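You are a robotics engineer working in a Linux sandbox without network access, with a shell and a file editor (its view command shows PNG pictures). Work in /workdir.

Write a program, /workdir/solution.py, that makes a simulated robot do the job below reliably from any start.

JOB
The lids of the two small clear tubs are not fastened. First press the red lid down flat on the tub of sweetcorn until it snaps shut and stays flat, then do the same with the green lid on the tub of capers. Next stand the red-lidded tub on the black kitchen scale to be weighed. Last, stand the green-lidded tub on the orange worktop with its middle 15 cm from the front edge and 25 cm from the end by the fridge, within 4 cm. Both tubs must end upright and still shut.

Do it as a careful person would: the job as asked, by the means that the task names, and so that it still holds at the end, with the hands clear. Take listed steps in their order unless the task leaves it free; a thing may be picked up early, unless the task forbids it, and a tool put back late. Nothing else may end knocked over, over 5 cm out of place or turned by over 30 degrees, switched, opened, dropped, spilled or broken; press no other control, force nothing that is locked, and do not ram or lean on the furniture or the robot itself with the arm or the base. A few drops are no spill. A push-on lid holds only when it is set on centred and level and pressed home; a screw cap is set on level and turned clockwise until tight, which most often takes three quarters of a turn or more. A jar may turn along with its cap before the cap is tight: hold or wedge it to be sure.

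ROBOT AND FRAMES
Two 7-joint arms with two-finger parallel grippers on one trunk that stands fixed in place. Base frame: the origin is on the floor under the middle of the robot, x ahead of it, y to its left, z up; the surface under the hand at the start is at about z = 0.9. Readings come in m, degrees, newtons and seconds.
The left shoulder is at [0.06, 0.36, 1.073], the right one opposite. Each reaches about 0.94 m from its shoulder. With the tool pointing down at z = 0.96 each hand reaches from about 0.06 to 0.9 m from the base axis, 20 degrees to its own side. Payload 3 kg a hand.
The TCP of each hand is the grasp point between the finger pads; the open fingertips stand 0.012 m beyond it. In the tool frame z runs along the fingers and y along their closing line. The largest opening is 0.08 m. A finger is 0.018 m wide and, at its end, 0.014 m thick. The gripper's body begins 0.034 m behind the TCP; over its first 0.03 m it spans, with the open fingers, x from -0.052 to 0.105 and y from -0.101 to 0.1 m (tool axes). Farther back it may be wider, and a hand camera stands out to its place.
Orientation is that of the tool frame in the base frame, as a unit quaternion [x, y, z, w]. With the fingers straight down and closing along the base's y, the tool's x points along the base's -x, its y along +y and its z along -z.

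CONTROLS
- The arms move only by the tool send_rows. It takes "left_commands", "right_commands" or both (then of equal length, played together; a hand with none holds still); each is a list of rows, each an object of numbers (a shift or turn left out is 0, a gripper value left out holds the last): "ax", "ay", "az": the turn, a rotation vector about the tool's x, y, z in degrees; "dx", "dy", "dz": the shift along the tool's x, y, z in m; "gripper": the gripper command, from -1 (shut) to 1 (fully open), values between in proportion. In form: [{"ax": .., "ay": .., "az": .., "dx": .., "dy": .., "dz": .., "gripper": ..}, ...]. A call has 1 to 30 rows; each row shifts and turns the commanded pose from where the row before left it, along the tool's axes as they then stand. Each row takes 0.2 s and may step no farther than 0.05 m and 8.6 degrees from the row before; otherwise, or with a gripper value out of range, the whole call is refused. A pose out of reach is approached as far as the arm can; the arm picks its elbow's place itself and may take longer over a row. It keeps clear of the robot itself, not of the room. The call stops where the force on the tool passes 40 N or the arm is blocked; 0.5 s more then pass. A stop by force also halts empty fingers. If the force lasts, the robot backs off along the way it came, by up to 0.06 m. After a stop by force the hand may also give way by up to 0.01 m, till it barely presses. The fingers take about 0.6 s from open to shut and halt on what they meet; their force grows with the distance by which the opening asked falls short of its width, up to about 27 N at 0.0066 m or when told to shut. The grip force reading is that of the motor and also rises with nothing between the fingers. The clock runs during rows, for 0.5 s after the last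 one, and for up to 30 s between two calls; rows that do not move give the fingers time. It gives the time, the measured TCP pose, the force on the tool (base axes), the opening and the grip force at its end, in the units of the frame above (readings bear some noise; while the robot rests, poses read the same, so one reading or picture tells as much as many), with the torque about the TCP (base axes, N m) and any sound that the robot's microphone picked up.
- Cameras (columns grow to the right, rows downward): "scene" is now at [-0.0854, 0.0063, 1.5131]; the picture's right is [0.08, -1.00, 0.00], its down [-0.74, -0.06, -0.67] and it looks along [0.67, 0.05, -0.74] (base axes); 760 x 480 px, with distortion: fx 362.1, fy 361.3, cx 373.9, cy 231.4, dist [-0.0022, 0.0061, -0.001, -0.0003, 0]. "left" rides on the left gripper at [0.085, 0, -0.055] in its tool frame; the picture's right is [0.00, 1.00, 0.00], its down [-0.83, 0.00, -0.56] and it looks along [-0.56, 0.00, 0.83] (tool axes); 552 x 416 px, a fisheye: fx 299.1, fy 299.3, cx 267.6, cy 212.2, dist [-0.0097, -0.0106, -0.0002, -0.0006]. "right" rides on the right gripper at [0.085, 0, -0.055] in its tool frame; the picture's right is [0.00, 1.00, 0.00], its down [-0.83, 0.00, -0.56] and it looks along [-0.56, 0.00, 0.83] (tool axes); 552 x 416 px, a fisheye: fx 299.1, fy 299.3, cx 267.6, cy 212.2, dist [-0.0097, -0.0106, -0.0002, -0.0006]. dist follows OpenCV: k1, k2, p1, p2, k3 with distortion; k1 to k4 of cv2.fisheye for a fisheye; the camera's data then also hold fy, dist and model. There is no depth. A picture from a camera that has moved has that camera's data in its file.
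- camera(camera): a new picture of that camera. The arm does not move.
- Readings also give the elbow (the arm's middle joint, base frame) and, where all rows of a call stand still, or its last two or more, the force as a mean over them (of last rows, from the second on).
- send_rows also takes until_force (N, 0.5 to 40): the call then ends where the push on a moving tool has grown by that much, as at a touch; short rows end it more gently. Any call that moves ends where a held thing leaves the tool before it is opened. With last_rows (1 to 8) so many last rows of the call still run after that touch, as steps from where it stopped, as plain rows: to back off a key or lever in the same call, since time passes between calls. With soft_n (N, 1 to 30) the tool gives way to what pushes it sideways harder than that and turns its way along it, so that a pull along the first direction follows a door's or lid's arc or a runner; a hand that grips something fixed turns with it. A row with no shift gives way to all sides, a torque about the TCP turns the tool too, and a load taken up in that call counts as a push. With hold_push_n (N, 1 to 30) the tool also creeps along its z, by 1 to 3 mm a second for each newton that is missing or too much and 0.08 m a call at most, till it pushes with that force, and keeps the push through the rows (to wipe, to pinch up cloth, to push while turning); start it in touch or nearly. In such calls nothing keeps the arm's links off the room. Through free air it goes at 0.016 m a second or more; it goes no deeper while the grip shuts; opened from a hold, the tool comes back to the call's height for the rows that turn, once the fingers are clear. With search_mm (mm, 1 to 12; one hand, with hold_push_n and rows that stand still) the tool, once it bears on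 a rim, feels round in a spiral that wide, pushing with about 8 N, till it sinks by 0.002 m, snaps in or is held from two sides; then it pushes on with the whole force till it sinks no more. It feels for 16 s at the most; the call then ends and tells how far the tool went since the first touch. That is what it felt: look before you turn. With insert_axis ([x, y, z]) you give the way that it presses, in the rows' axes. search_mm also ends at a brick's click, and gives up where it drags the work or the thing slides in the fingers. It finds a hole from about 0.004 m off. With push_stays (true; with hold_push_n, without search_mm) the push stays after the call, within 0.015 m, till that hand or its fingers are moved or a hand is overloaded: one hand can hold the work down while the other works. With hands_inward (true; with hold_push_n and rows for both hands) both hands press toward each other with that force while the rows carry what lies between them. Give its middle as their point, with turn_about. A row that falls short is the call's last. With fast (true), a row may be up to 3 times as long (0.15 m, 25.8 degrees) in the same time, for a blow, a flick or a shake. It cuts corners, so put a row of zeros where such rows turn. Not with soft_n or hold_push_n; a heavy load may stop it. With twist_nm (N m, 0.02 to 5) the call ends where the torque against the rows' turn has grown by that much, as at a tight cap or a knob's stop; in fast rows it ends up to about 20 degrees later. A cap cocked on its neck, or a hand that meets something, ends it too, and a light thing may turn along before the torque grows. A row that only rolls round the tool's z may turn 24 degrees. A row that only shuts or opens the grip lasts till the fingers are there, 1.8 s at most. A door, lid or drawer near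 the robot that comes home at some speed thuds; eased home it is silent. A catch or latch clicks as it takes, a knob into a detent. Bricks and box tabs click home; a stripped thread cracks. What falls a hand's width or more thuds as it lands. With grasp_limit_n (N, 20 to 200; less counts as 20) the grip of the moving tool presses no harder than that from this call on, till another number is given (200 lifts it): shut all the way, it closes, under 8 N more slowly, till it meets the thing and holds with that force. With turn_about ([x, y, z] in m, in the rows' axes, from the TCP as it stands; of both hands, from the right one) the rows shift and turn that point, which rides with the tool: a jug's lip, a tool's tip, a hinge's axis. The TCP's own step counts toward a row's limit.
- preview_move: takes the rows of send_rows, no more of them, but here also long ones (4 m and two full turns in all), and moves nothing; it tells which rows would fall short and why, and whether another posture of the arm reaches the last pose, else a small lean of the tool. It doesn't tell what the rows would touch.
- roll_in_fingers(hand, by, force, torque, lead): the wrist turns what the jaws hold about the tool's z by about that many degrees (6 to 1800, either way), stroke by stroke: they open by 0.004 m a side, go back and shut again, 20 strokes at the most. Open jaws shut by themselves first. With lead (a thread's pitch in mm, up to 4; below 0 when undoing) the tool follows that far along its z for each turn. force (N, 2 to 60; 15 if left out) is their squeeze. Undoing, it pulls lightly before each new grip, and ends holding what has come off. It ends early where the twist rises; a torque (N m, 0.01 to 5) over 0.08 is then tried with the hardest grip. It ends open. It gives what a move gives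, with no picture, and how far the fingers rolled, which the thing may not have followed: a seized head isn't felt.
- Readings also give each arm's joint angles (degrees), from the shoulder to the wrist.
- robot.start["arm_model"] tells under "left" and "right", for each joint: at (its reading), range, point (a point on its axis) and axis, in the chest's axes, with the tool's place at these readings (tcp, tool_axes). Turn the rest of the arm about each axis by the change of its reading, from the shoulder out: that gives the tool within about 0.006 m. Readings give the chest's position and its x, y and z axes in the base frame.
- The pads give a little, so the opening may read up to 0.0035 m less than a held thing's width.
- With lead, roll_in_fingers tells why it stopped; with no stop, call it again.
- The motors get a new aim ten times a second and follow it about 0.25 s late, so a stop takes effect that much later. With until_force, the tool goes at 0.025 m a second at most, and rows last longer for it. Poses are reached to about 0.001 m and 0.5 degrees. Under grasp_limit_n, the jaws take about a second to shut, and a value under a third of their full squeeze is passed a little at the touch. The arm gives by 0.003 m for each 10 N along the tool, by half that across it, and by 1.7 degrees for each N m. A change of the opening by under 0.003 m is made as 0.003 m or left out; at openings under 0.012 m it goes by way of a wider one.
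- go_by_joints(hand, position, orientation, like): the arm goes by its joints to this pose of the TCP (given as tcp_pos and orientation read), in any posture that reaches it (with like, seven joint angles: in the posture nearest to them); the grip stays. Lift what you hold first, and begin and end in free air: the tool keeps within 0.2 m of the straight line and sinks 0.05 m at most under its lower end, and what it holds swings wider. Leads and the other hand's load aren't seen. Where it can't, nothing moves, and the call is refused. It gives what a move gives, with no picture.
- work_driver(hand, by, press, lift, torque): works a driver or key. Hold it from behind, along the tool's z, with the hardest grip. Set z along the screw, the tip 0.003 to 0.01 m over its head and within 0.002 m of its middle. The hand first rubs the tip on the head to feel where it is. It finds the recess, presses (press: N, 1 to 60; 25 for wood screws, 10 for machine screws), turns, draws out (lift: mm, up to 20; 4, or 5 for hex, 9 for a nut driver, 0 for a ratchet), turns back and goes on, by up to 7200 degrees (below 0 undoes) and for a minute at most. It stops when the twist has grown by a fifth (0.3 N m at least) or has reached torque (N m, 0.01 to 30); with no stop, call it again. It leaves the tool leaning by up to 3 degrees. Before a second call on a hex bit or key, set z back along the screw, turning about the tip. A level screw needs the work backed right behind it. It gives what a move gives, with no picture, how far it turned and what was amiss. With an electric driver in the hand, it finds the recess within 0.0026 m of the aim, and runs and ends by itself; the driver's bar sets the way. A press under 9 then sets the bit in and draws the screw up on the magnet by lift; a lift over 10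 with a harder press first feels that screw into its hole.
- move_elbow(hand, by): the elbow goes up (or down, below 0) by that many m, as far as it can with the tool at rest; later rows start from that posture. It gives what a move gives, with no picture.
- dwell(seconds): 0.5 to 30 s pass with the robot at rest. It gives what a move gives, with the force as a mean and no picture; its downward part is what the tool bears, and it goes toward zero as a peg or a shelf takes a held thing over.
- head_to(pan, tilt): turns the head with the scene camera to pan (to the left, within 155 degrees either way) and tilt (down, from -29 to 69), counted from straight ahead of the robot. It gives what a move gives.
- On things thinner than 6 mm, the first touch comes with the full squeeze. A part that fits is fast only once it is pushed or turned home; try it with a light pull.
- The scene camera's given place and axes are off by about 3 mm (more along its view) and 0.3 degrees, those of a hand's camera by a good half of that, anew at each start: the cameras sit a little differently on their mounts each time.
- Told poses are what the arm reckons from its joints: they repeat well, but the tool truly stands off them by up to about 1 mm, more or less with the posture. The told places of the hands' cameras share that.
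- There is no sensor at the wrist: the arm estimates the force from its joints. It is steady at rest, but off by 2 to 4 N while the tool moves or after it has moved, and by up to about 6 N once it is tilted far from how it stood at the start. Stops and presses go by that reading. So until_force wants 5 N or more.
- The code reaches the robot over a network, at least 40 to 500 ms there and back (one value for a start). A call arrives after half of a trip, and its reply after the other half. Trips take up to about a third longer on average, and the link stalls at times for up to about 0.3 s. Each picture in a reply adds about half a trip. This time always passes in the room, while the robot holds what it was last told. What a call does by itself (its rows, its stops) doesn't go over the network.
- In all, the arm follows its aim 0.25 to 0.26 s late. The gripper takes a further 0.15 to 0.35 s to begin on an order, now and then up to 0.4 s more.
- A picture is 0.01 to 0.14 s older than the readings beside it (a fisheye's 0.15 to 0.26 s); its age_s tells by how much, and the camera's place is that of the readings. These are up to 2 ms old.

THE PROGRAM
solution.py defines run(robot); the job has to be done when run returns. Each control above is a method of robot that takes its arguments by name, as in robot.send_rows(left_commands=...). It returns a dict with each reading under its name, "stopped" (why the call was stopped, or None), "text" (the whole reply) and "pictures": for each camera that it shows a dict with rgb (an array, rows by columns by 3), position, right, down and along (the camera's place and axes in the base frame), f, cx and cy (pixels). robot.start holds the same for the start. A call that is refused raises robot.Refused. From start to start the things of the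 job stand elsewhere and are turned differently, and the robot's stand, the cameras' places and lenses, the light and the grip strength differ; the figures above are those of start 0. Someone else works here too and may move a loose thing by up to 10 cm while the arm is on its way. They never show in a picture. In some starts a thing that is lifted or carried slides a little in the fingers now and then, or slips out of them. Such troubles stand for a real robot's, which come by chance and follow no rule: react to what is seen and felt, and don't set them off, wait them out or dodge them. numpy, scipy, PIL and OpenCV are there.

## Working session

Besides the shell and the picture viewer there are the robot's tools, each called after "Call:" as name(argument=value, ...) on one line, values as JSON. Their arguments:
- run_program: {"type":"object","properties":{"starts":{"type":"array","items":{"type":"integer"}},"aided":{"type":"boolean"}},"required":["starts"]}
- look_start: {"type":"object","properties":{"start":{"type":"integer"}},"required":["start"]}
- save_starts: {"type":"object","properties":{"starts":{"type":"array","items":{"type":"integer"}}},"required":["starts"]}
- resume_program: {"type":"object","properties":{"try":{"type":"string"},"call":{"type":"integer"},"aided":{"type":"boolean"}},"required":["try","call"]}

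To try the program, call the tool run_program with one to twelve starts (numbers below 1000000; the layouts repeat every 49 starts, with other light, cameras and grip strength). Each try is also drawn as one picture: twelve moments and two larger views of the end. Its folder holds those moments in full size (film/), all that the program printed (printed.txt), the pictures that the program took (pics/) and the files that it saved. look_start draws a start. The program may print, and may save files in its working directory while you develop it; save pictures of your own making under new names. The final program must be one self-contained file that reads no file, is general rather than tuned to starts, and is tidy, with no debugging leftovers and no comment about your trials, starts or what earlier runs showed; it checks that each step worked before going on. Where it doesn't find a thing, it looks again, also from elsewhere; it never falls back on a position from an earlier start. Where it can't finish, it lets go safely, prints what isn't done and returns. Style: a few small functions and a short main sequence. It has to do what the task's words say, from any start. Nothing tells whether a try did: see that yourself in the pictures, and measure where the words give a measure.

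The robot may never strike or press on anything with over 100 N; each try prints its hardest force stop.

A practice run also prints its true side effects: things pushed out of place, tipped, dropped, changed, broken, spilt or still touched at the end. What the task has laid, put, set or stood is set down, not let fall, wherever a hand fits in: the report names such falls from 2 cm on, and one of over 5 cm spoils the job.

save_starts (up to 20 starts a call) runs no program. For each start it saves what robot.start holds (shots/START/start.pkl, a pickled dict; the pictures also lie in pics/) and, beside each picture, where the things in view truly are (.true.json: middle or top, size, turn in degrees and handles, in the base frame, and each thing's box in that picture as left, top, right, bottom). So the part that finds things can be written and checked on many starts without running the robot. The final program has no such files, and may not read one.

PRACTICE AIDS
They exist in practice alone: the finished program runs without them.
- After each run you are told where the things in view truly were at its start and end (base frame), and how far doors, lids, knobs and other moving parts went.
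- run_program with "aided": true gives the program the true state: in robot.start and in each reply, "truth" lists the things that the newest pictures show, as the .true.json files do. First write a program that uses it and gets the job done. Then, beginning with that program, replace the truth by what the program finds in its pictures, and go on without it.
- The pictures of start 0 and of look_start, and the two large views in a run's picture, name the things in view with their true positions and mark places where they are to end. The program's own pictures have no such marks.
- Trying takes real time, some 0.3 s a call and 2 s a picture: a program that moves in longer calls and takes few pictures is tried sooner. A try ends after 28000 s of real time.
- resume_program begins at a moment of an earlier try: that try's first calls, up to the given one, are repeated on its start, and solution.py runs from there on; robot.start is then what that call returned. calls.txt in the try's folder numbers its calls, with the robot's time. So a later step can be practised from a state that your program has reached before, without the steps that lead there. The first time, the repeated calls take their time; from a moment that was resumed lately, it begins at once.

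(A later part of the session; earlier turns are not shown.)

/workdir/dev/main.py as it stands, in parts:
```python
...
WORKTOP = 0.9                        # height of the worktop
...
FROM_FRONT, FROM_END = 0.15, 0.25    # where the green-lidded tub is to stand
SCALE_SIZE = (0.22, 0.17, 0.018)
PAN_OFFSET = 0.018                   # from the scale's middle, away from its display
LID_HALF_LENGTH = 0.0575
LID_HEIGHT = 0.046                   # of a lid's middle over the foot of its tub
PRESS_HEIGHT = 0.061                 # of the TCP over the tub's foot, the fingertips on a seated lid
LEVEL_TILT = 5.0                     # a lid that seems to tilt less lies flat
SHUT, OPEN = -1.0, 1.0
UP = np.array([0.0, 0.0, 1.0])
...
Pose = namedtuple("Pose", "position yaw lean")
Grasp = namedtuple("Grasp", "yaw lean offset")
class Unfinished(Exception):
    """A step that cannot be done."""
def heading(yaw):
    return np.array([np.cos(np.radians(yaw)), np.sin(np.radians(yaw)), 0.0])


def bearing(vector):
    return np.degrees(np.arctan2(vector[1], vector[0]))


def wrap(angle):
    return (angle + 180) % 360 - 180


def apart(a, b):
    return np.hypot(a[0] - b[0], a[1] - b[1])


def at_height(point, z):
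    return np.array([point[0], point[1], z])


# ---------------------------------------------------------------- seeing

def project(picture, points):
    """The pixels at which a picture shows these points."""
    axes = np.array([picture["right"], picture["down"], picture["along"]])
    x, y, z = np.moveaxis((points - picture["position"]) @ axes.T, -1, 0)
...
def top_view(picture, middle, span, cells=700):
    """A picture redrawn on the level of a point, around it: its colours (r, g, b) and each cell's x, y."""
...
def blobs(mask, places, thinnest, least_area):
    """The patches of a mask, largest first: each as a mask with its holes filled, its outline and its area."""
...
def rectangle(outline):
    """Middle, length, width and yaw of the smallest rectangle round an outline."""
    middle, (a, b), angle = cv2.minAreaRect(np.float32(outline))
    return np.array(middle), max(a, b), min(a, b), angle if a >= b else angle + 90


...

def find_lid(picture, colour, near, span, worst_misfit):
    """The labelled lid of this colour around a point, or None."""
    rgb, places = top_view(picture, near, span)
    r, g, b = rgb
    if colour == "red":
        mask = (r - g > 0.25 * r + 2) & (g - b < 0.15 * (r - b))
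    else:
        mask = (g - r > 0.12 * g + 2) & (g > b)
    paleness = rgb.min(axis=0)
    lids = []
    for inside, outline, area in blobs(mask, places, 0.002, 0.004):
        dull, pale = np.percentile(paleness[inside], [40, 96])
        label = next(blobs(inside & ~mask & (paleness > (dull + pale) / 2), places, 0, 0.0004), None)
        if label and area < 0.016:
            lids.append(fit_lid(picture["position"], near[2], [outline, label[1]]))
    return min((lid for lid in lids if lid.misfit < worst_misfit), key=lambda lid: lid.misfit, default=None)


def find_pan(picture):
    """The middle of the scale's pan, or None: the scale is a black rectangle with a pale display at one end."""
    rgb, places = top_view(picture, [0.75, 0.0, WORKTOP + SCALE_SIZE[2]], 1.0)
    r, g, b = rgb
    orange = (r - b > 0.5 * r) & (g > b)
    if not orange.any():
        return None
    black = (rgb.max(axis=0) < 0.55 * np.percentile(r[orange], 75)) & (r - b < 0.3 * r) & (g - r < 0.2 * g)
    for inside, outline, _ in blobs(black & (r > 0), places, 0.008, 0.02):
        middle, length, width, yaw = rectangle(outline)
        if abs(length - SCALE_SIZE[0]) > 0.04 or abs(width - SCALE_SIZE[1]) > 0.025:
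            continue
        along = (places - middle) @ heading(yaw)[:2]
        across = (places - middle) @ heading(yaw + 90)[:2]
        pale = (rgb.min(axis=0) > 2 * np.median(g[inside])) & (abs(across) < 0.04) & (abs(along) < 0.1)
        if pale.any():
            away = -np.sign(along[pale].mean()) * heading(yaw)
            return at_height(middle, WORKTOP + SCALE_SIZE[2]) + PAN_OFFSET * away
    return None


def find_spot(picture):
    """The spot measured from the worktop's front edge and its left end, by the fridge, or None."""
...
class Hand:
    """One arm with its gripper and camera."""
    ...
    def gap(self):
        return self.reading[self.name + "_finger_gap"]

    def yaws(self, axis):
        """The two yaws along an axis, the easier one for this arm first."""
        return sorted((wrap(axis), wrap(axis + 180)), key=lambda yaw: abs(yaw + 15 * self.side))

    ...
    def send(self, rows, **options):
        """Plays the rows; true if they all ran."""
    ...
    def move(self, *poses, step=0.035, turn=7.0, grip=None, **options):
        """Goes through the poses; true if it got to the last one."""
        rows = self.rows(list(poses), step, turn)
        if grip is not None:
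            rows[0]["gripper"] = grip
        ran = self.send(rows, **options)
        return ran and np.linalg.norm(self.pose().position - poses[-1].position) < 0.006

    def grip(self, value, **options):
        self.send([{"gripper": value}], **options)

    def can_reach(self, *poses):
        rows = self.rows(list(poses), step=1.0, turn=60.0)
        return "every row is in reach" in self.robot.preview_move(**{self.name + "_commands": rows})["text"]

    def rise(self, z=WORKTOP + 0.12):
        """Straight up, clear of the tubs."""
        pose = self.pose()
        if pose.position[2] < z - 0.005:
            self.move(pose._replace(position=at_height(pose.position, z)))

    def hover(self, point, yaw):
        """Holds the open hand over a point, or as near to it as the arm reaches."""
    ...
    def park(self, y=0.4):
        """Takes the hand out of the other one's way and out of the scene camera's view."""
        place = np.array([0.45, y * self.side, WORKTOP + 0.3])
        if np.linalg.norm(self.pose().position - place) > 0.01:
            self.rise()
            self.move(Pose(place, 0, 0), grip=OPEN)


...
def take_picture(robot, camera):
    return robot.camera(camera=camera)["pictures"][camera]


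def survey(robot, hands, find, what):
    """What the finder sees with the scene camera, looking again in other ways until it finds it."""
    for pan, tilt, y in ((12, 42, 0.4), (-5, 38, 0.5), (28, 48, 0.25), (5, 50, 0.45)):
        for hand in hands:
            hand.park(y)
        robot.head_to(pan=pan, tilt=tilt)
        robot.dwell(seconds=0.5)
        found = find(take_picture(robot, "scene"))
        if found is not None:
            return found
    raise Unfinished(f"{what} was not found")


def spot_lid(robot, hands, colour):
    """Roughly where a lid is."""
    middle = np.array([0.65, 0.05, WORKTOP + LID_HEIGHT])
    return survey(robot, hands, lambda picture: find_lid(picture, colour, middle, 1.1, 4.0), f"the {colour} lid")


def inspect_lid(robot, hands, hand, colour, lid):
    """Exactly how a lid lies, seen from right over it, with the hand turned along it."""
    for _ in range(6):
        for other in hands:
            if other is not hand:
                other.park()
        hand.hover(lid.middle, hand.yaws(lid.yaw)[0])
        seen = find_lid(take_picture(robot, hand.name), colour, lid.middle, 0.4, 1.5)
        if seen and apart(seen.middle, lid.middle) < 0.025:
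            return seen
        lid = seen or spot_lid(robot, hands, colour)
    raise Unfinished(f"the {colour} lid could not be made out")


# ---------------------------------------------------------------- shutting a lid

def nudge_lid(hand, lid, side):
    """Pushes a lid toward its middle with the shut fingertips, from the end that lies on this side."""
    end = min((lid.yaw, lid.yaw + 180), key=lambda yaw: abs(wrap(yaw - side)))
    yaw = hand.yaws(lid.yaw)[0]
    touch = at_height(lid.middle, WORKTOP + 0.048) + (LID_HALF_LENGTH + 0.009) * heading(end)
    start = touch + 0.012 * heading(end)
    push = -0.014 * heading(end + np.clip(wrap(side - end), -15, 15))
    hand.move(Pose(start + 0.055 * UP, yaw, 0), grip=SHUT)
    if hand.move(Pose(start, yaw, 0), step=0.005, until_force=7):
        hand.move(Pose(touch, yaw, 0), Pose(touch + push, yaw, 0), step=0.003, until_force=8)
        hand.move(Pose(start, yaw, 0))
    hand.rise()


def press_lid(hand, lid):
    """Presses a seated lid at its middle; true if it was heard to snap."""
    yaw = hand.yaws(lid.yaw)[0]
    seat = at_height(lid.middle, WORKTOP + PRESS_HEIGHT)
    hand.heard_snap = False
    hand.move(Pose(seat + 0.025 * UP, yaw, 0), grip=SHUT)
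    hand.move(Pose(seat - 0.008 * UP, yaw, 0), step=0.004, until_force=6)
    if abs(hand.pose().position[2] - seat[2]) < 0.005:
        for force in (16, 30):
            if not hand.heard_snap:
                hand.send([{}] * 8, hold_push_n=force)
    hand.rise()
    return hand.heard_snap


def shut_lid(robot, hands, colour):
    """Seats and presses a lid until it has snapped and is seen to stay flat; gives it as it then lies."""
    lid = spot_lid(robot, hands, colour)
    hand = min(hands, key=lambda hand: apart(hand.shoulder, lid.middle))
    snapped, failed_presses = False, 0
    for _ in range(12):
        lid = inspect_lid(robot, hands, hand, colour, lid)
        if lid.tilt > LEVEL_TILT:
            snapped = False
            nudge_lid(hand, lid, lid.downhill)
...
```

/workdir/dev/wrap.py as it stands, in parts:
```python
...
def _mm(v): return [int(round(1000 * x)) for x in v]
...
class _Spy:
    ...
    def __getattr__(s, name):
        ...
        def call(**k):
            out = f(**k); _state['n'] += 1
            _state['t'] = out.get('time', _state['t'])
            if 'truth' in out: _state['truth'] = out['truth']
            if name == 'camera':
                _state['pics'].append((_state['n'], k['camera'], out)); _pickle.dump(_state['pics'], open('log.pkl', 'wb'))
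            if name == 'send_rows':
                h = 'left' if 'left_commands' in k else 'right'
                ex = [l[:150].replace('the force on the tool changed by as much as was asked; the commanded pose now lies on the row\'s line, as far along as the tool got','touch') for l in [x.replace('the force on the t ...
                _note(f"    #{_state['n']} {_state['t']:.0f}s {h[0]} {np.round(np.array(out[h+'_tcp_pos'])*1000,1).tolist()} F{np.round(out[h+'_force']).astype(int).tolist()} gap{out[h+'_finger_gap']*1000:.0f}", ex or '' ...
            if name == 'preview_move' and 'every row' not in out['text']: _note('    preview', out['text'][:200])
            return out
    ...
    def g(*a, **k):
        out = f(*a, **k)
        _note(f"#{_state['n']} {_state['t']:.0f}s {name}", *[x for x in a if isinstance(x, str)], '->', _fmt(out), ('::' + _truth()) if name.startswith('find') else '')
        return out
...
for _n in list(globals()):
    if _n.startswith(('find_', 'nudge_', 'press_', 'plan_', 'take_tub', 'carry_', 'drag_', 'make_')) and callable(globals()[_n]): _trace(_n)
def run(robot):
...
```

View /workdir/dev/m.png

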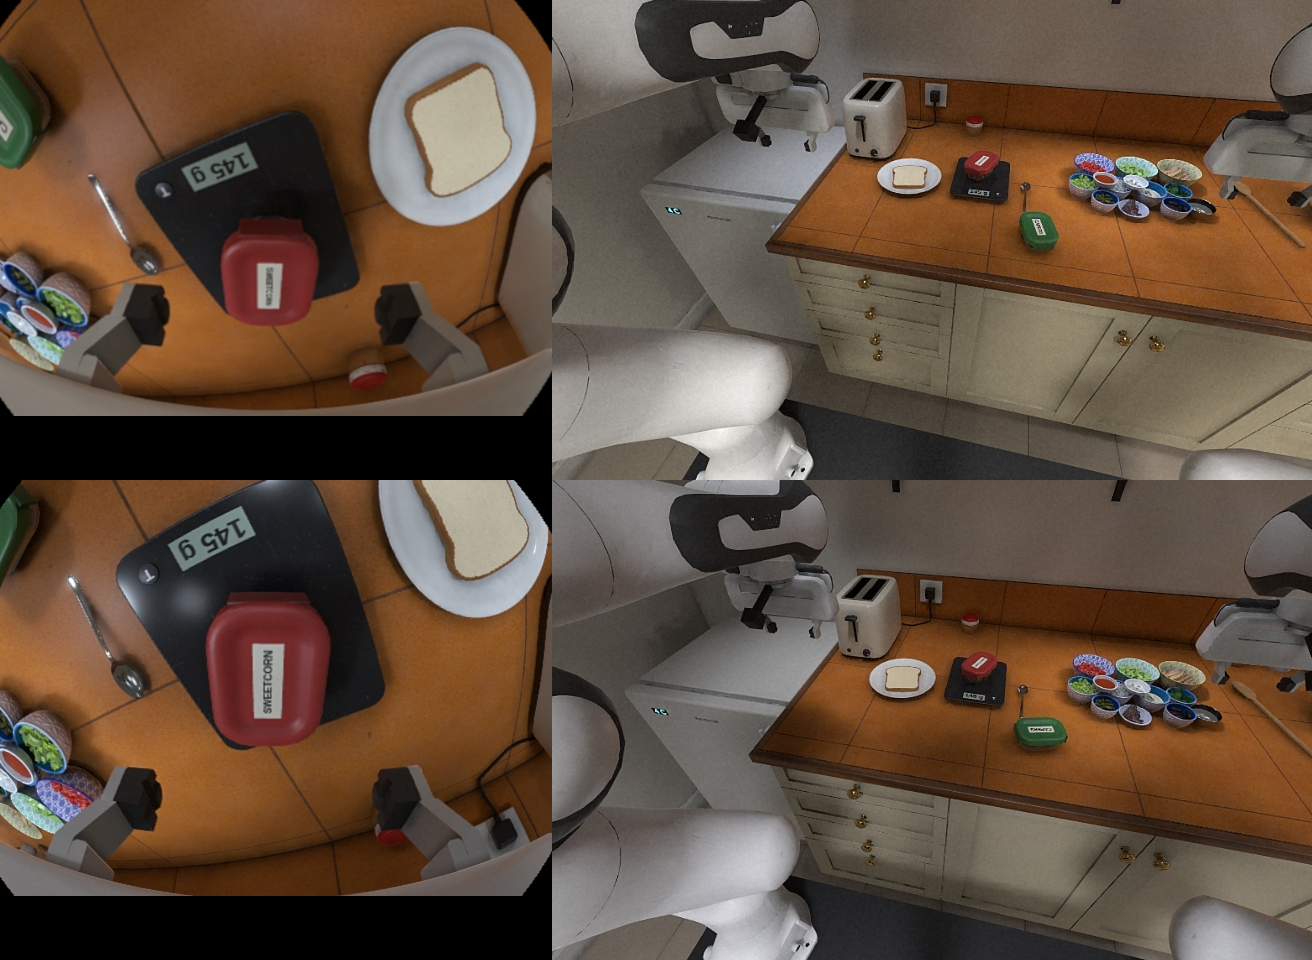

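```bash
cd /workdir && cp dev/main.py dev/main_v1.py && python - <<'E'
s=open('dev/main.py').read()

def sub(a,b):
    global s
    assert s.count(a)==1,(s.count(a),a)
    s=s.replace(a,b)

sub('''SCALE_SIZE = (0.22, 0.17, 0.018)
PAN_OFFSET = 0.018                   # from the scale's middle, away from its display
LID_HALF_LENGTH = 0.0575
LID_HEIGHT = 0.046                   # of a lid's middle over the foot of its tub
PRESS_HEIGHT = 0.061                 # of the TCP over the tub's foot, the fingertips on a seated lid
''','''SCALE_LENGTH, SCALE_WIDTH = 0.22, 0.17
PAN = WORKTOP + 0.018                # height of the scale's pan
PAN_OFFSET = 0.018                   # from the scale's middle, away from its display
LID_LENGTH, LID_WIDTH = 0.115, 0.08
LID_HEIGHT = 0.046                   # of a lid's middle over the foot of its tub
PRESS_HEIGHT = 0.061                 # of the TCP over the tub's foot, the fingertips on a seated lid
GRIP_HEIGHT = 0.0235                 # of the TCP over the tub's foot, the pads under the lid
CARRY_LEVEL = PAN + 0.016            # of a carried tub's foot: low, but over the scale
''')
sub('''    return np.array([point[0], point[1], z])

''','''    return np.array([point[0], point[1], z])


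def footing(point, height):
    """The place on the worktop or on the scale's pan that lies about this far under a point."""
    return at_height(point, min((WORKTOP, PAN), key=lambda level: abs(point[2] - height - level)))

''')
sub('def find_lid(picture, colour, near, span, worst_misfit):','def find_lid(picture, colour, near, span):')
sub('''    return min((lid for lid in lids if lid.misfit < worst_misfit)''','''    worst_misfit = 1.0 + 3.5 * np.linalg.norm(near - picture["position"])
    return min((lid for lid in lids if lid.misfit < worst_misfit)''')
sub('[0.75, 0.0, WORKTOP + SCALE_SIZE[2]]','[0.75, 0.0, PAN]')
sub('abs(length - SCALE_SIZE[0]) > 0.04 or abs(width - SCALE_SIZE[1]) > 0.025','abs(length - SCALE_LENGTH) > 0.04 or abs(width - SCALE_WIDTH) > 0.025')
sub('''        pale = (rgb.min(axis=0) > 2 * np.median(g[inside])) & (abs(across) < 0.04) & (abs(along) < 0.1)
''','''        pale = inside & (rgb.min(axis=0) > 2 * np.median(g[inside])) & (abs(across) < 0.04) & (abs(along) > 0.06)
''')
sub('at_height(middle, WORKTOP + SCALE_SIZE[2])','at_height(middle, PAN)')
sub('find_lid(picture, colour, middle, 1.1, 4.0)','find_lid(picture, colour, middle, 1.1)')
sub('colour, lid.middle, 0.4, 1.5)','colour, lid.middle, 0.4)')
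sub('''    def grip(self, value, **options):
        self.send([{"gripper": value}], **options)
''','''    def grip(self, value, **options):
        self.send([{"gripper": value}], **options)

    def push(self, force):
        """Pushes steadily along the fingers."""
        self.send([{}] * 8, hold_push_n=force)
''')
head=s[:s.index('# ---------------------------------------------------------------- shutting a lid')]
tail='''# ---------------------------------------------------------------- shutting a lid

def nudge_lid(hand, lid, side, stroke):
    """Pushes a lid toward its middle with the shut fingertips, from the edge that lies on this side."""
    if 60 < abs(wrap(side - lid.yaw)) < 120:
        axis, contact = lid.yaw + 90, LID_WIDTH / 2 + 0.014
    else:
        axis, contact = lid.yaw, LID_LENGTH / 2 + 0.009
    edge = min((axis, axis + 180), key=lambda edge: abs(wrap(edge - side)))
    yaw = hand.yaws(lid.yaw)[0]
    touch = at_height(lid.middle, WORKTOP + 0.048) + contact * heading(edge)
    start = touch + 0.012 * heading(edge)
    end = touch - stroke * heading(edge + np.clip(wrap(side - edge), -15, 15))
    hand.move(Pose(start + 0.055 * UP, yaw, 0), grip=SHUT)
    if hand.move(Pose(start, yaw, 0), step=0.005, until_force=7):
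        hand.move(Pose(touch, yaw, 0), Pose(end, yaw, 0), step=0.003, until_force=8)
        hand.move(Pose(start, yaw, 0))
    hand.rise()


def touch_lid(hand, lid):
    """Rests the shut fingertips lightly on a lid's middle; gives how much higher than a seated lid it lies."""
    seat = at_height(lid.middle, WORKTOP + PRESS_HEIGHT)
    yaw = hand.yaws(lid.yaw)[0]
    hand.move(Pose(seat + 0.03 * UP, yaw, 0), grip=SHUT)
    if hand.move(Pose(seat + 0.013 * UP, yaw, 0), step=0.005, until_force=7):
        hand.push(6)
    return hand.pose().position[2] - seat[2]


def press_lid(hand, lid):
    """Presses a lid home if it is felt to be seated; gives how much higher than a seated lid it lay."""
    excess = touch_lid(hand, lid)
    if abs(excess) < SEAT_TOLERANCE:
        hand.push(16)
        if not hand.heard_snap:
            hand.push(30)
    hand.rise()
    return excess


def shut_lid(robot, hands, colour):
    """Seats and presses a lid until it is heard to snap and is seen to stay flat."""
    lid = spot_lid(robot, hands, colour)
    hand = min(hands, key=lambda hand: apart(hand.shoulder, lid.middle))
    hand.heard_snap = False
    low_side, stroke, excess = lid.downhill, NUDGE, None
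    for _ in range(14):
        lid = inspect_lid(robot, hands, hand, colour, lid)
        if lid.tilt > LEVEL_TILT:
            low_side, stroke, excess = lid.downhill, NUDGE, None
            nudge_lid(hand, lid, low_side, stroke)
        elif excess is not None and abs(excess) < SEAT_TOLERANCE and hand.heard_snap:
            return
        elif excess is not None and excess > SEAT_TOLERANCE:  # it rides on the rim: try each long side in turn
            side = lid.yaw + np.copysign(90, wrap(low_side - lid.yaw))
            nudge_lid(hand, lid, side, stroke)
            low_side, stroke, excess = side + 180, 2 * NUDGE, None
        else:
            excess = press_lid(hand, lid)
    raise Unfinished(f"the {colour} lid does not snap shut")


# ---------------------------------------------------------------- moving a tub

def holding_pose(foot, grasp, back=0.0, lift=0.0):
    """The tool's pose with its pads under the lid of a tub that stands on this point, or back from there."""
    height = GRIP_HEIGHT + 0.002 * grasp.lean / 15 + lift
    return Pose(foot + height * UP - (grasp.offset + back) * heading(grasp.yaw), grasp.yaw, grasp.lean)


def plan_put(hand, goal):
    """Where and in which grasp a hand sets a tub down: for a far goal it leans and holds the tub's near part."""
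    distance = apart(hand.shoulder, goal)
    put = Grasp(yaw=bearing(goal - hand.shoulder), lean=np.clip((distance - 0.76) / 0.0035, 0, 15),
                offset=np.clip(distance - 0.83, 0, 0.02))
    return goal - np.clip(distance - 0.862, 0, 0.03) * heading(put.yaw), put


def plan_take(hand, lid, put, obstacles):
    """The same grasp turned along the tub, from an end that has room and is in reach; or None."""
    foot = footing(lid.middle, LID_HEIGHT)
    beside = [obstacle for obstacle in obstacles if apart(obstacle, foot) > 0.08]
    for yaw in hand.yaws(lid.yaw):
        take = put._replace(yaw=yaw)
        room = all(apart(obstacle, foot - 0.1 * heading(yaw)) > 0.17 for obstacle in beside)
        if room and hand.can_reach(holding_pose(foot, take, 0.08, 0.08), holding_pose(foot, take, 0.08),
                                   holding_pose(foot, take)):
            return take
    return None


def holds_tub(hand):
    return 0.05 < hand.gap() < 0.07


def let_go(hand):
    """Opens, draws the pads out from under the lid, and rises."""
    hand.grip(OPEN)
    position, yaw, lean = hand.pose()
    foot, grasp = footing(position, GRIP_HEIGHT), Grasp(yaw, lean, 0)
    hand.move(holding_pose(foot, grasp), step=0.003, until_force=8)
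    hand.move(holding_pose(foot, grasp, back=0.09), step=0.008)
    hand.rise()


def set_down(hand):
    """Lowers the held tub until it stands, and lets go."""
    pose = hand.pose()
    hand.move(pose._replace(position=at_height(pose.position, WORKTOP + 0.0175)), step=0.003, until_force=6)
    let_go(hand)


def take_tub(hand, lid, take):
    """Comes down before the tub's end, slides in under its lid and grips; true if the tub is held."""
    foot, back = footing(lid.middle, LID_HEIGHT), 0.08 - take.offset
    hand.move(holding_pose(foot, take, back, lift=0.07), grip=OPEN)
    if not hand.move(holding_pose(foot, take, back), step=0.005, until_force=7):
        hand.rise()
        return False
    if hand.move(holding_pose(foot, take), step=0.005, until_force=8):
        hand.grip(SHUT, grasp_limit_n=20)
        if holds_tub(hand):
            return True
    let_go(hand)
    return False


def carry_tub(hand, goal, put):
    """Carries the held tub low over the worktop and sets it down; if it slips out, the hand goes clear."""
    over = holding_pose(at_height(goal, CARRY_LEVEL), put)
    pose = hand.pose()
    if hand.move(pose._replace(position=at_height(pose.position, over.position[2])), step=0.01) and holds_tub(hand):
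        hand.move(over, step=0.02, turn=5)
    if holds_tub(hand):
        set_down(hand)
    else:
        hand.grip(OPEN)
        hand.rise()


def slide_tub(hands, lid, toward):
    """Slides a tub some way toward a point, with the fingertips of the nearer hand on its lid."""
    hand = min(hands, key=lambda hand: apart(hand.shoulder, lid.middle))
    for other in hands:
        if other is not hand:
            other.park()
    hand.hover(lid.middle, hand.yaws(lid.yaw)[0])
    if touch_lid(hand, lid) > -SEAT_TOLERANCE:
        pose = hand.pose()
        way = min(apart(toward, lid.middle), 0.07) * heading(bearing(toward - lid.middle))
        hand.move(pose._replace(position=pose.position + way), step=0.005, hold_push_n=6)
    hand.rise()


def stand_tub(robot, hands, colour, spot=None):
    """Moves a tub until it is seen to stand, level and shut, on the scale or else at the spot."""
    raise NotImplementedError
'''
open('dev/main.py','w').write(head+tail)
E
```

```text
(no output)
```

```bash
cd /workdir && python - <<'E'
s=open('dev/main.py').read()
def sub(a,b):
    global s
    assert s.count(a)==1,(s.count(a),a)
    s=s.replace(a,b)
def between(a,b,new):
    global s
    i=s.index(a); j=s.index(b,i) if b else len(s)
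    s=s[:i]+new+s[j:]

sub('''LEVEL_TILT = 5.0                     # a lid that seems to tilt less lies flat
''','''NUDGE = 0.014                        # the stroke that seats a lid
''')
sub('''def find_pan(picture):''','''def spot_lid(picture, colour):
    """Roughly where on the worktop the lid of this colour is, or None."""
    return find_lid(picture, colour, np.array([0.65, 0.05, WORKTOP + LID_HEIGHT]), 1.1)


def find_pan(picture):''')
between('def survey(','# ---------------------------------------------------------------- shutting','''def survey(robot, hands, *names):
    """Where the named things are, by the scene camera, which looks again in other ways until it has seen all."""
    finders = {"red lid": lambda picture: spot_lid(picture, "red"), "scale": find_pan,
               "green lid": lambda picture: spot_lid(picture, "green"), "measured spot": find_spot}
    found = dict.fromkeys(names)
    for pan, tilt, y in ((12, 42, 0.4), (-5, 38, 0.5), (28, 48, 0.25), (5, 50, 0.45)):
        for hand in hands:
            hand.park(y)
        robot.head_to(pan=pan, tilt=tilt)
        robot.dwell(seconds=0.5)
        picture = take_picture(robot, "scene")
        found = {name: finders[name](picture) if thing is None else thing for name, thing in found.items()}
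        missing = [name for name in names if found[name] is None]
        if not missing:
            return found
    raise Unfinished(f"the {missing[0]} was not found")


def locate_lid(robot, hands, colour):
    return survey(robot, hands, f"{colour} lid")[f"{colour} lid"]


def inspect_lid(robot, hands, hand, colour, lid):
    """Exactly how a lid lies, seen from right over it, with the hand turned along it."""
    for _ in range(6):
        for other in hands:
            if other is not hand:
                other.park()
        hand.hover(lid.middle, hand.yaws(lid.yaw)[0])
        seen = find_lid(take_picture(robot, hand.name), colour, lid.middle, 0.4)
        if seen and apart(seen.middle, lid.middle) < 0.025:
            return seen
        lid = seen or locate_lid(robot, hands, colour)
    raise Unfinished(f"the {colour} lid could not be made out")


def nearer_hand(hands, lid):
    return min(hands, key=lambda hand: apart(hand.shoulder, lid.middle))


''')
between('def touch_lid(','# ---------------------------------------------------------------- moving a tub','''def touch_lid(hand, lid):
    """Rests the shut fingertips on a lid's middle; tells whether it feels "seated", "high" or "gone"."""
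    seat = at_height(lid.middle, WORKTOP + PRESS_HEIGHT)
    yaw = hand.yaws(lid.yaw)[0]
    hand.move(Pose(seat + 0.03 * UP, yaw, 0), grip=SHUT)
    if hand.move(Pose(seat + 0.013 * UP, yaw, 0), step=0.005, until_force=7):
        hand.push(6)
    excess = hand.pose().position[2] - seat[2]
    return "seated" if abs(excess) < 0.005 else "high" if excess > 0 else "gone"


def press_lid(hand, lid):
    """Presses a lid home if it feels seated, harder if it has not snapped; tells how it felt."""
    felt = touch_lid(hand, lid)
    if felt == "seated":
        hand.push(16)
        if not hand.heard_snap:
            hand.push(30)
    hand.rise()
    return felt


def shut_lid(robot, hands, colour):
    """Seats and presses a lid until it is heard to snap and is seen to stay flat."""
    lid = locate_lid(robot, hands, colour)
    hand = nearer_hand(hands, lid)
    hand.heard_snap = False
    side, stroke, felt = lid.downhill, NUDGE, None
    for _ in range(14):
        lid = inspect_lid(robot, hands, hand, colour, lid)
        if lid.tilt > 5:
            side, stroke, felt = lid.downhill, NUDGE, None
            nudge_lid(hand, lid, side, stroke)
        elif felt == "seated" and hand.heard_snap:
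            return
        elif felt == "high":  # it rides level on the rim: each long side is tried in turn
            side = lid.yaw + np.copysign(90, wrap(side - lid.yaw))
            nudge_lid(hand, lid, side, stroke)
            side, stroke, felt = side + 180, 2 * NUDGE, None
        else:
            felt = press_lid(hand, lid)
    raise Unfinished(f"the {colour} lid does not snap shut")


''')
sub('np.clip(distance - 0.862, 0, 0.03)','np.clip(distance - 0.862, 0, 0.04)')
between('def slide_tub(',None,'''def slide_tub(hand, lid, toward):
    """Slides a tub some way toward a point, with the fingertips on its lid."""
    if touch_lid(hand, lid) != "gone":
        pose = hand.pose()
        way = min(apart(toward, lid.middle), 0.07) * heading(bearing(toward - lid.middle))
        hand.move(pose._replace(position=pose.position + way), step=0.005, hold_push_n=6)
    hand.rise()


def stand_tub(robot, hands, colour, place, tolerance):
    """Moves a tub until it is seen at its place with its lid flat; one that cannot be taken is slid clear first."""
    hand, stuck = hands[0], False
    lid = locate_lid(robot, hands, colour)
    for _ in range(10):
        scene = survey(robot, hands, "scale", "measured spot", "green lid")
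        goal, put = plan_put(hand, scene[place])
        lid = inspect_lid(robot, hands, hand, colour, lid)
        flat = lid.tilt < 8
        if flat and apart(lid.middle, goal) < tolerance:
            return
        take = plan_take(hand, lid, put, [scene["scale"], scene["green lid"].middle]) if flat and not stuck else None
        if take is None:
            helper, stuck = nearer_hand(hands, lid), False
            slide_tub(helper, inspect_lid(robot, hands, helper, colour, lid), scene["measured spot"])
        elif take_tub(hand, lid, take):
            lid = lid._replace(middle=carry_tub(hand, goal, put) + LID_HEIGHT * UP, yaw=put.yaw)
        else:
            stuck = footing(lid.middle, LID_HEIGHT)[2] == WORKTOP
    raise Unfinished(f"the {colour}-lidded tub does not come to stand shut on the {place}")


def run(robot):
    hands = [Hand(robot, "left"), Hand(robot, "right")]
    steps = [("shutting the red lid", shut_lid, "red"),
             ("shutting the green lid", shut_lid, "green"),
             ("standing the red-lidded tub on the scale", stand_tub, "red", "scale", 0.04),
             ("standing the green-lidded tub on its spot", stand_tub, "green", "measured spot", 0.022),
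             ("checking the tub on the scale", stand_tub, "red", "scale", 0.05)]
    try:
        while steps:
            _, action, *arguments = steps[0]
            action(robot, hands, *arguments)
            steps.pop(0)
        print("Done.")
    except (Unfinished, robot.Refused) as trouble:
        print(f"Stopped: {trouble}. Not done: {'; '.join(step[0] for step in steps)}.")
    for hand in hands:
        if holds_tub(hand):
            set_down(hand)
        hand.park()
''')
between('def carry_tub(','def slide_tub(','''def carry_tub(hand, goal, put):
    """Carries the held tub low and sets it down, or goes clear if it slips out; gives about where it is left."""
    over = holding_pose(at_height(goal, CARRY_LEVEL), put)
    pose = hand.pose()
    if hand.move(pose._replace(position=at_height(pose.position, over.position[2])), step=0.01) and holds_tub(hand):
        hand.move(over, step=0.02, turn=5)
    pose = hand.pose()
    if holds_tub(hand):
        set_down(hand)
    else:
        hand.grip(OPEN)
        hand.rise()
    return at_height(pose.position + put.offset * heading(pose.yaw), goal[2])


''')
open('dev/main.py','w').write(s)
w=open('dev/wrap.py').read()
w=w.replace("('find_', 'nudge_', 'press_', 'plan_', 'take_tub', 'carry_', 'drag_', 'make_')","('find_', 'nudge_', 'press_', 'plan_take', 'take_tub', 'carry_', 'slide_')")
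w=w.replace("""gap{out[h+'_finger_gap']*1000:.0f}", ex""","""gap{out[h+'_finger_gap']*1000:.0f} E{_mm(out[h+'_elbow'])}", ex""")
open('dev/wrap.py','w').write(w)
E
cat > dev/test_after.py <<'E'
import sys,glob,pickle,numpy as np
exec(open('dev/main.py').read())
from multiprocessing import Pool
def one(d):
    L=pickle.load(open(d+'/log.pkl','rb'))
    n,c,o=[x for x in L if x[1]=='scene'][-1]
    p=o['pictures']['scene']; T=o.get('truth',[])
    pan=[t for t in T if t['name']=='kitchen scale pan']; red=[t for t in T if t['name']=='sweetcorn tub']
    f=find_pan(p); r=spot_lid(p,'red'); sp=find_spot(p)
    e=lambda a,b:None if a is None else np.round(1000*(np.array(a[:2])-b[:2])).astype(int).tolist()
    pt=np.array(pan[0]['top'])
    return d,e(f,pt),r and (e(r.middle,np.array(red[0]['centre'])),round(r.misfit,1)),e(sp,pt+[-.268,.26,0])
with Pool(8) as P:
    for x in P.map(one,sorted(glob.glob('runs/00[89]*'))): print(*x)
E
python dev/test_after.py
```

```text
multiprocessing.pool.RemoteTraceback: 
"""
Traceback (most recent call last):
  File "/workdir/dev/test_after.py", line 11, in one
    pt=np.array(pan[0]['top'])
                ~~~^^^
IndexError: list index out of range
"""

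The above exception was the direct cause of the following exception:

Traceback (most recent call last):
  File "/workdir/dev/test_after.py", line 14, in <module>
    for x in P.map(one,sorted(glob.glob('runs/00[89]*'))): print(*x)
             ~~~~~^^^^^^^^^^^^^^^^^^^^^^^^^^^^^^^^^^^^^^^
IndexError: list index out of range
```

```bash
cd /workdir && python - <<'E'
s=open('dev/test_after.py').read()
s=s.replace("pan=[t for t in T if t['name']=='kitchen scale pan']; red=[t for t in T if t['name']=='sweetcorn tub']",
"A=[t for x in L for t in x[2].get('truth',[])]; pan=[t for t in A if t['name']=='kitchen scale pan']; red=[t for t in A if t['name']=='sweetcorn tub'][-1:]")
open('dev/test_after.py','w').write(s)
E
python dev/test_after.py; cat dev/test_scene.py | head -30
```

```text
runs/008_start0 [-9, 2] ([18, 4], np.float64(3.1)) [1, -5]
runs/008_start1 [-2, -1] ([28, 1], np.float64(2.9)) [3, -6]
runs/008_start10 None ([16, 8], np.float64(2.7)) [-6, -1]
runs/008_start11 None ([18, 5], np.float64(2.7)) [-2, -3]
runs/008_start12 None ([21, 3], np.float64(3.3)) [1, -5]
runs/008_start3 None ([23, 3], np.float64(3.0)) [3, -7]
runs/008_start4 None ([16, 8], np.float64(3.2)) [-1, -1]
runs/008_start5 [-14, 1] ([16, 1], np.float64(3.2)) [-4, -11]
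runs/008_start6 None ([23, 0], np.float64(3.1)) [1, -7]
runs/008_start7 [-3, 4] ([29, 4], np.float64(3.1)) [1, 3]
runs/008_start8 [9, 4] ([39, 8], np.float64(2.6)) [7, 2]
runs/008_start9 [-5, 4] ([25, 4], np.float64(2.9)) [4, 5]
runs/009_start13 [-5, -1] ([22, 0], np.float64(3.4)) [3, -4]
runs/009_start14 [-4, -1] ([25, 2], np.float64(3.7)) [1, -6]
runs/009_start15 [-1, -2] ([27, 0], np.float64(2.7)) [5, -10]
runs/009_start16 [-12, -3] ([16, -1], np.float64(2.4)) [-1, -9]
runs/009_start17 [-2, 1] ([31, 2], np.float64(3.0)) [3, 3]
runs/009_start18 [-11, -5] ([20, -4], np.float64(2.7)) [-1, -11]
runs/009_start19 [-6, -4] ([25, -3], np.float64(2.7)) [1, -7]
runs/009_start20 [-2, -3] ([28, -3], np.float64(2.7)) [6, -6]
runs/009_start21 [6, 6] ([37, 8], np.float64(3.1)) [9, 8]
runs/009_start22 [-4, -1] ([27, 1], np.float64(2.9)) [1, -1]
runs/009_start23 [-14, -1] ([13, 2], np.float64(2.6)) [-2, -5]
runs/009_start24 [3, 2] ([33, 4], np.float64(3.2)) [7, -1]
import sys,pickle,json,os,time; sys.path.insert(0,'dev')
from main import *
for s in sorted(int(x) for x in os.listdir('shots')):
    d=pickle.load(open(f'shots/{s}/start.pkl','rb')); p=d['pictures']['scene']
    T={t['name']:t for t in json.load(open(f'shots/{s}/pics/000_scene.true.json'))['things']}
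    o=np.array(T['kitchen scale pan']['top'])-[0.768,0.04,0.918]
    t0=time.time()
    f=lambda a,b: None if a is None else np.round((a-b)*1000).astype(int)[:2].tolist()
    out=[s,'pan',f(find_pan(p),o+[0.768,0.04,0.918]),'spot',f(find_spot(p),o+[0.5,0.3,0.9])]
    for c,n in (('red','sweetcorn tub'),('green','capers tub')):
        l=find_lid(p,c,np.array([0.65,0.05,0.948]),1.1,9)
        t=T[n]; tc=np.array(t['centre'])+0.007*heading(t['yaw'])-0.003*heading(t['yaw']+90)
        out+=[c,l and (f(l.middle,tc),round(wrap(2*(l.yaw-t['yaw']))/2),round(l.tilt),round(float(l.misfit),1))]
    print(*out,round(time.time()-t0,1))
```

```bash
cd /workdir && cat > dev/dbg.py <<'E'
import sys,glob,pickle,numpy as np
exec(open('dev/main.py').read())
ims=[]
for d in ['008_start10','008_start11','008_start12','008_start3','008_start4','008_start6']:
    L=pickle.load(open('runs/'+d+'/log.pkl','rb'))
    picture=[x for x in L if x[1]=='scene'][-1][2]['pictures']['scene']
    rgb, places = top_view(picture, [0.75, 0.0, PAN], 1.0)
    r,g,b=rgb
    orange = (r - b > 0.5 * r) & (g > b)
    black = (rgb.max(axis=0) < 0.55 * np.percentile(r[orange], 75)) & (r - b < 0.3 * r) & (g - r < 0.2 * g)
    print(d,[(np.round(rectangle(o)[0],2).tolist(),np.round(rectangle(o)[1:],3).tolist(),round(a,4)) for i,o,a in blobs(black&(r>0),places,0.008,0.005)])
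    im=np.uint8(np.clip(np.dstack([b,g,r])*1.5,0,255))[270:490,270:550]; m=np.dstack([np.uint8(black)*255]*3)[270:490,270:550]
    ims.append(np.vstack([im,m]))
cv2.imwrite('dev/m.png',np.hstack(ims))
E
python dev/dbg.py
```

```text
008_start10 [([0.84, 0.05], [0.205, 0.156, 180.0], np.float64(0.0192))]
008_start11 [([0.84, 0.04], [0.203, 0.155, 180.0], np.float64(0.0199))]
008_start12 [([0.84, 0.04], [0.203, 0.156, 180.0], np.float64(0.0194))]
008_start3 [([0.84, 0.04], [0.197, 0.153, 180.0], np.float64(0.0189))]
008_start4 [([0.74, 0.05], [0.203, 0.155, 180.0], np.float64(0.0154))]
008_start6 [([0.79, 0.04], [0.203, 0.157, 180.0], np.float64(0.0183))]
```

View /workdir/dev/m.png

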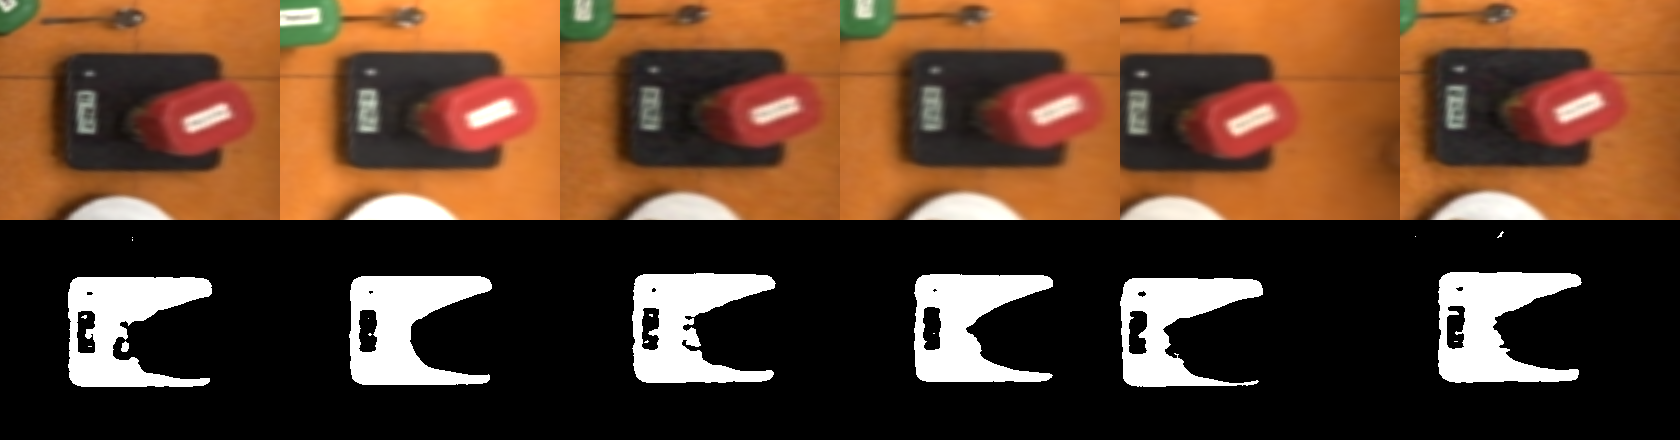

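```bash
cd /workdir && python - <<'E'
s=open('dev/main.py').read()
def sub(a,b):
    global s
    assert s.count(a)==1,(s.count(a),a)
    s=s.replace(a,b)
sub('places, 0.008, 0.02):','places, 0.008, 0.01):')
sub('''    """Roughly where on the worktop the lid of this colour is, or None."""
    return find_lid(picture, colour, np.array([0.65, 0.05, WORKTOP + LID_HEIGHT]), 1.1)
''','''    """Roughly where the lid of this colour is, its tub on the worktop or on the scale, or None."""
    lids = [find_lid(picture, colour, np.array([0.65, 0.05, level + LID_HEIGHT]), 1.1) for level in (WORKTOP, PAN)]
    return min(filter(None, lids), key=lambda lid: lid.misfit, default=None)
''')
open('dev/main.py','w').write(s)
t=open('dev/test_scene.py').read()
t=t.replace("l=find_lid(p,c,np.array([0.65,0.05,0.948]),1.1,9)","l=spot_lid(p,c)").replace("round(float(l.misfit),1))","round(float(l.misfit),1),round(float(l.middle[2]),3))")
open('dev/test_scene.py','w').write(t)
t=open('dev/test_after.py').read()
t=t.replace("round(r.misfit,1)","round(float(r.misfit),1),round(float(r.middle[2]),3)")
open('dev/test_after.py','w').write(t)
E
python dev/test_after.py | cut -c6- | paste - - ; python dev/test_scene.py
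```

```text
008_start0 [-9, 2] ([-9, 3], 2.6, 0.964) [1, -5]	008_start1 [-2, -1] ([-2, 0], 2.4, 0.964) [3, -6]
008_start10 [-14, 6] ([-14, 7], 2.5, 0.964) [-6, -1]	008_start11 [-13, 4] ([-12, 5], 2.4, 0.964) [-2, -3]
008_start12 [-9, 0] ([-9, 2], 2.9, 0.964) [1, -5]	008_start3 [-9, 0] ([-7, 2], 2.5, 0.964) [3, -7]
008_start4 [-12, 6] ([-12, 7], 2.8, 0.964) [-1, -1]	008_start5 [-14, 1] ([-13, 0], 2.9, 0.964) [-4, -11]
008_start6 [-8, -1] ([-6, 0], 2.8, 0.964) [1, -7]	008_start7 [-3, 4] ([0, 5], 2.7, 0.964) [1, 3]
008_start8 [9, 4] ([9, 5], 2.2, 0.964) [7, 2]	008_start9 [-5, 4] ([-4, 3], 2.4, 0.964) [4, 5]
009_start13 [-5, -1] ([-6, 0], 2.8, 0.964) [3, -4]	009_start14 [-4, -1] ([-3, 0], 3.1, 0.964) [1, -6]
009_start15 [-1, -2] ([-2, -2], 2.3, 0.964) [5, -10]	009_start16 [-12, -3] ([-12, -2], 2.0, 0.964) [-1, -9]
009_start17 [-2, 1] ([1, 3], 2.7, 0.964) [3, 3]	009_start18 [-11, -5] ([-9, -5], 2.3, 0.964) [-1, -11]
009_start19 [-6, -4] ([-6, -3], 2.2, 0.964) [1, -7]	009_start20 [-2, -3] ([-1, -3], 2.4, 0.964) [6, -6]
009_start21 [6, 6] ([8, 7], 2.8, 0.964) [9, 8]	009_start22 [-4, -1] ([-1, 0], 2.5, 0.964) [1, -1]
009_start23 [-14, -1] ([-14, 0], 2.3, 0.964) [-2, -5]	009_start24 [3, 2] ([2, 3], 2.6, 0.964) [7, -1]
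0 pan [-9, 3] spot [-1, -5] red ([3, 4], 1, 14, 0.9, 0.946) green ([5, 2], 6, 15, 1.0, 0.946) 0.7
1 pan [-1, -1] spot [3, -6] red ([11, 1], 4, 14, 2.0, 0.946) green ([11, -2], 7, 16, 1.0, 0.946) 0.7
2 pan [-3, -3] spot [3, -5] red ([11, -2], 2, 18, 0.9, 0.946) green ([9, -5], -1, 10, 0.6, 0.946) 0.6
3 pan [-6, 1] spot [3, -7] red ([11, 0], -3, 11, 2.3, 0.946) green ([9, 0], 9, 16, 1.4, 0.946) 0.7
4 pan [-11, 6] spot [-1, 2] red ([4, 7], -1, 9, 0.9, 0.946) green ([4, 5], 2, 8, 1.3, 0.946) 0.7
5 pan [-14, 0] spot [-2, -11] red ([4, -1], 3, 24, 1.8, 0.946) green ([2, -1], 0, 11, 0.9, 0.946) 0.7
6 pan [-7, -1] spot [1, -7] red ([9, -2], -3, 19, 2.0, 0.946) green ([7, -2], 7, 14, 1.1, 0.946) 0.8
7 pan [-3, 4] spot [0, 3] red ([8, 3], 3, 12, 0.8, 0.946) green ([10, -1], 1, 10, 0.8, 0.946) 0.7
8 pan [-27, 5] spot [8, 4] red ([20, 6], 0, 15, 2.0, 0.946) green ([16, 1], 0, 13, 0.7, 0.946) 0.7
9 pan [-5, 5] spot [3, 6] red ([6, 6], 3, 11, 0.7, 0.946) green ([4, 4], 1, 10, 0.8, 0.946) 0.7
10 pan [-13, 6] spot [-5, -1] red ([1, 7], 7, 16, 1.1, 0.946) green ([0, 5], -11, 17, 1.1, 0.946) 0.7
11 pan [-13, 4] spot [-4, -3] red ([2, 4], -3, 8, 1.6, 0.946) green ([-1, 5], -1, 14, 1.1, 0.946) 0.7
12 pan [-8, 1] spot [1, -5] red ([7, 0], 2, 14, 0.8, 0.946) green ([6, 0], 8, 15, 1.4, 0.946) 0.7
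13 pan [-3, -1] spot [2, -5] red ([8, -1], 1, 16, 1.1, 0.946) green ([6, -3], 4, 12, 1.3, 0.946) 0.7
14 pan [-3, 0] spot [1, -4] red ([7, 2], 4, 12, 0.8, 0.946) green ([8, -1], -1, 11, 1.0, 0.946) 0.7
15 pan [0, -1] spot [5, -8] red ([10, 0], 0, 13, 0.9, 0.946) green ([11, -2], 6, 16, 1.1, 0.946) 0.7
16 pan [-11, -3] spot [-1, -9] red ([5, -2], 3, 21, 1.4, 0.946) green ([3, -4], 0, 11, 0.6, 0.946) 0.7
17 pan [2, 4] spot [4, 5] red ([12, 4], 2, 12, 0.8, 0.946) green ([10, 0], -9, 15, 1.1, 0.946) 0.8
18 pan [-6, -5] spot [0, -11] red ([10, -5], 0, 18, 1.6, 0.946) green ([6, -6], 3, 12, 1.0, 0.946) 0.8
19 pan [-6, -4] spot [1, -9] red ([9, -2], -1, 11, 1.5, 0.946) green ([6, -3], 5, 13, 1.0, 0.946) 0.8
20 pan [-1, -4] spot [5, -7] red ([9, -2], 4, 13, 0.8, 0.946) green ([9, -4], 2, 11, 0.8, 0.946) 0.8
21 pan [-28, 6] spot [10, 8] red ([22, 9], 3, 20, 2.1, 0.946) green ([17, 4], 7, 16, 1.3, 0.946) 0.8
22 pan [-4, -2] spot [0, 0] red ([6, 1], -2, 10, 0.7, 0.946) green ([4, -5], -4, 14, 0.8, 0.946) 0.8
23 pan [-14, -1] spot [-3, -6] red ([0, 1], 4, 14, 0.8, 0.946) green ([-1, 0], -2, 10, 0.8, 0.946) 0.7
24 pan [3, 1] spot [7, -1] red ([19, 2], -2, 11, 2.4, 0.946) green ([15, 0], 0, 10, 0.8, 0.946) 0.7
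25 pan [-7, 1] spot [1, -5] red ([8, 0], 4, 24, 1.4, 0.946) green ([7, -1], 6, 12, 1.1, 0.946) 0.7
26 pan [-1, 4] spot [5, 0] red ([9, 6], 2, 13, 0.9, 0.946) green ([10, 4], 0, 11, 0.9, 0.946) 0.7
27 pan [-2, 7] spot [5, 6] red ([8, 9], -1, 14, 0.9, 0.946) green ([10, 6], 4, 14, 0.9, 0.946) 0.7
28 pan [-3, 2] spot [2, -6] red ([12, 3], 1, 18, 2.5, 0.946) green ([9, 1], -2, 10, 1.2, 0.946) 0.8
29 pan [-12, 1] spot [-3, -4] red ([4, 0], 1, 22, 1.5, 0.946) green ([0, -1], -4, 14, 0.8, 0.946) 0.8
```

```bash
cd /workdir && cat > dev/dbg.py <<'E'
import sys,glob,pickle,numpy as np
exec(open('dev/main.py').read())
ims=[]
for s in [8,21,24,5,10]:
    picture=pickle.load(open(f'shots/{s}/start.pkl','rb'))['pictures']['scene']
    rgb, places = top_view(picture, [0.75, 0.0, PAN], 1.0)
    r,g,b=rgb
    orange = (r - b > 0.5 * r) & (g > b)
    black = (rgb.max(axis=0) < 0.55 * np.percentile(r[orange], 75)) & (r - b < 0.3 * r) & (g - r < 0.2 * g)
    inside=[i for i,o,a in blobs(black&(r>0),places,0.008,0.01) if abs(rectangle(o)[1]-.22)<.04][0]
    pale=rgb.min(axis=0) > 2 * np.median(g[inside])
    im=np.uint8(np.clip(np.dstack([b,g,r])*1.5,0,255))[270:490,270:550]; m=np.uint8(255*np.dstack([black,inside,pale]))[270:490,270:550]
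    ims.append(np.vstack([im,m]))
cv2.imwrite('dev/m.png',np.hstack(ims))
E
python dev/dbg.py
```

```text
(no output)
```

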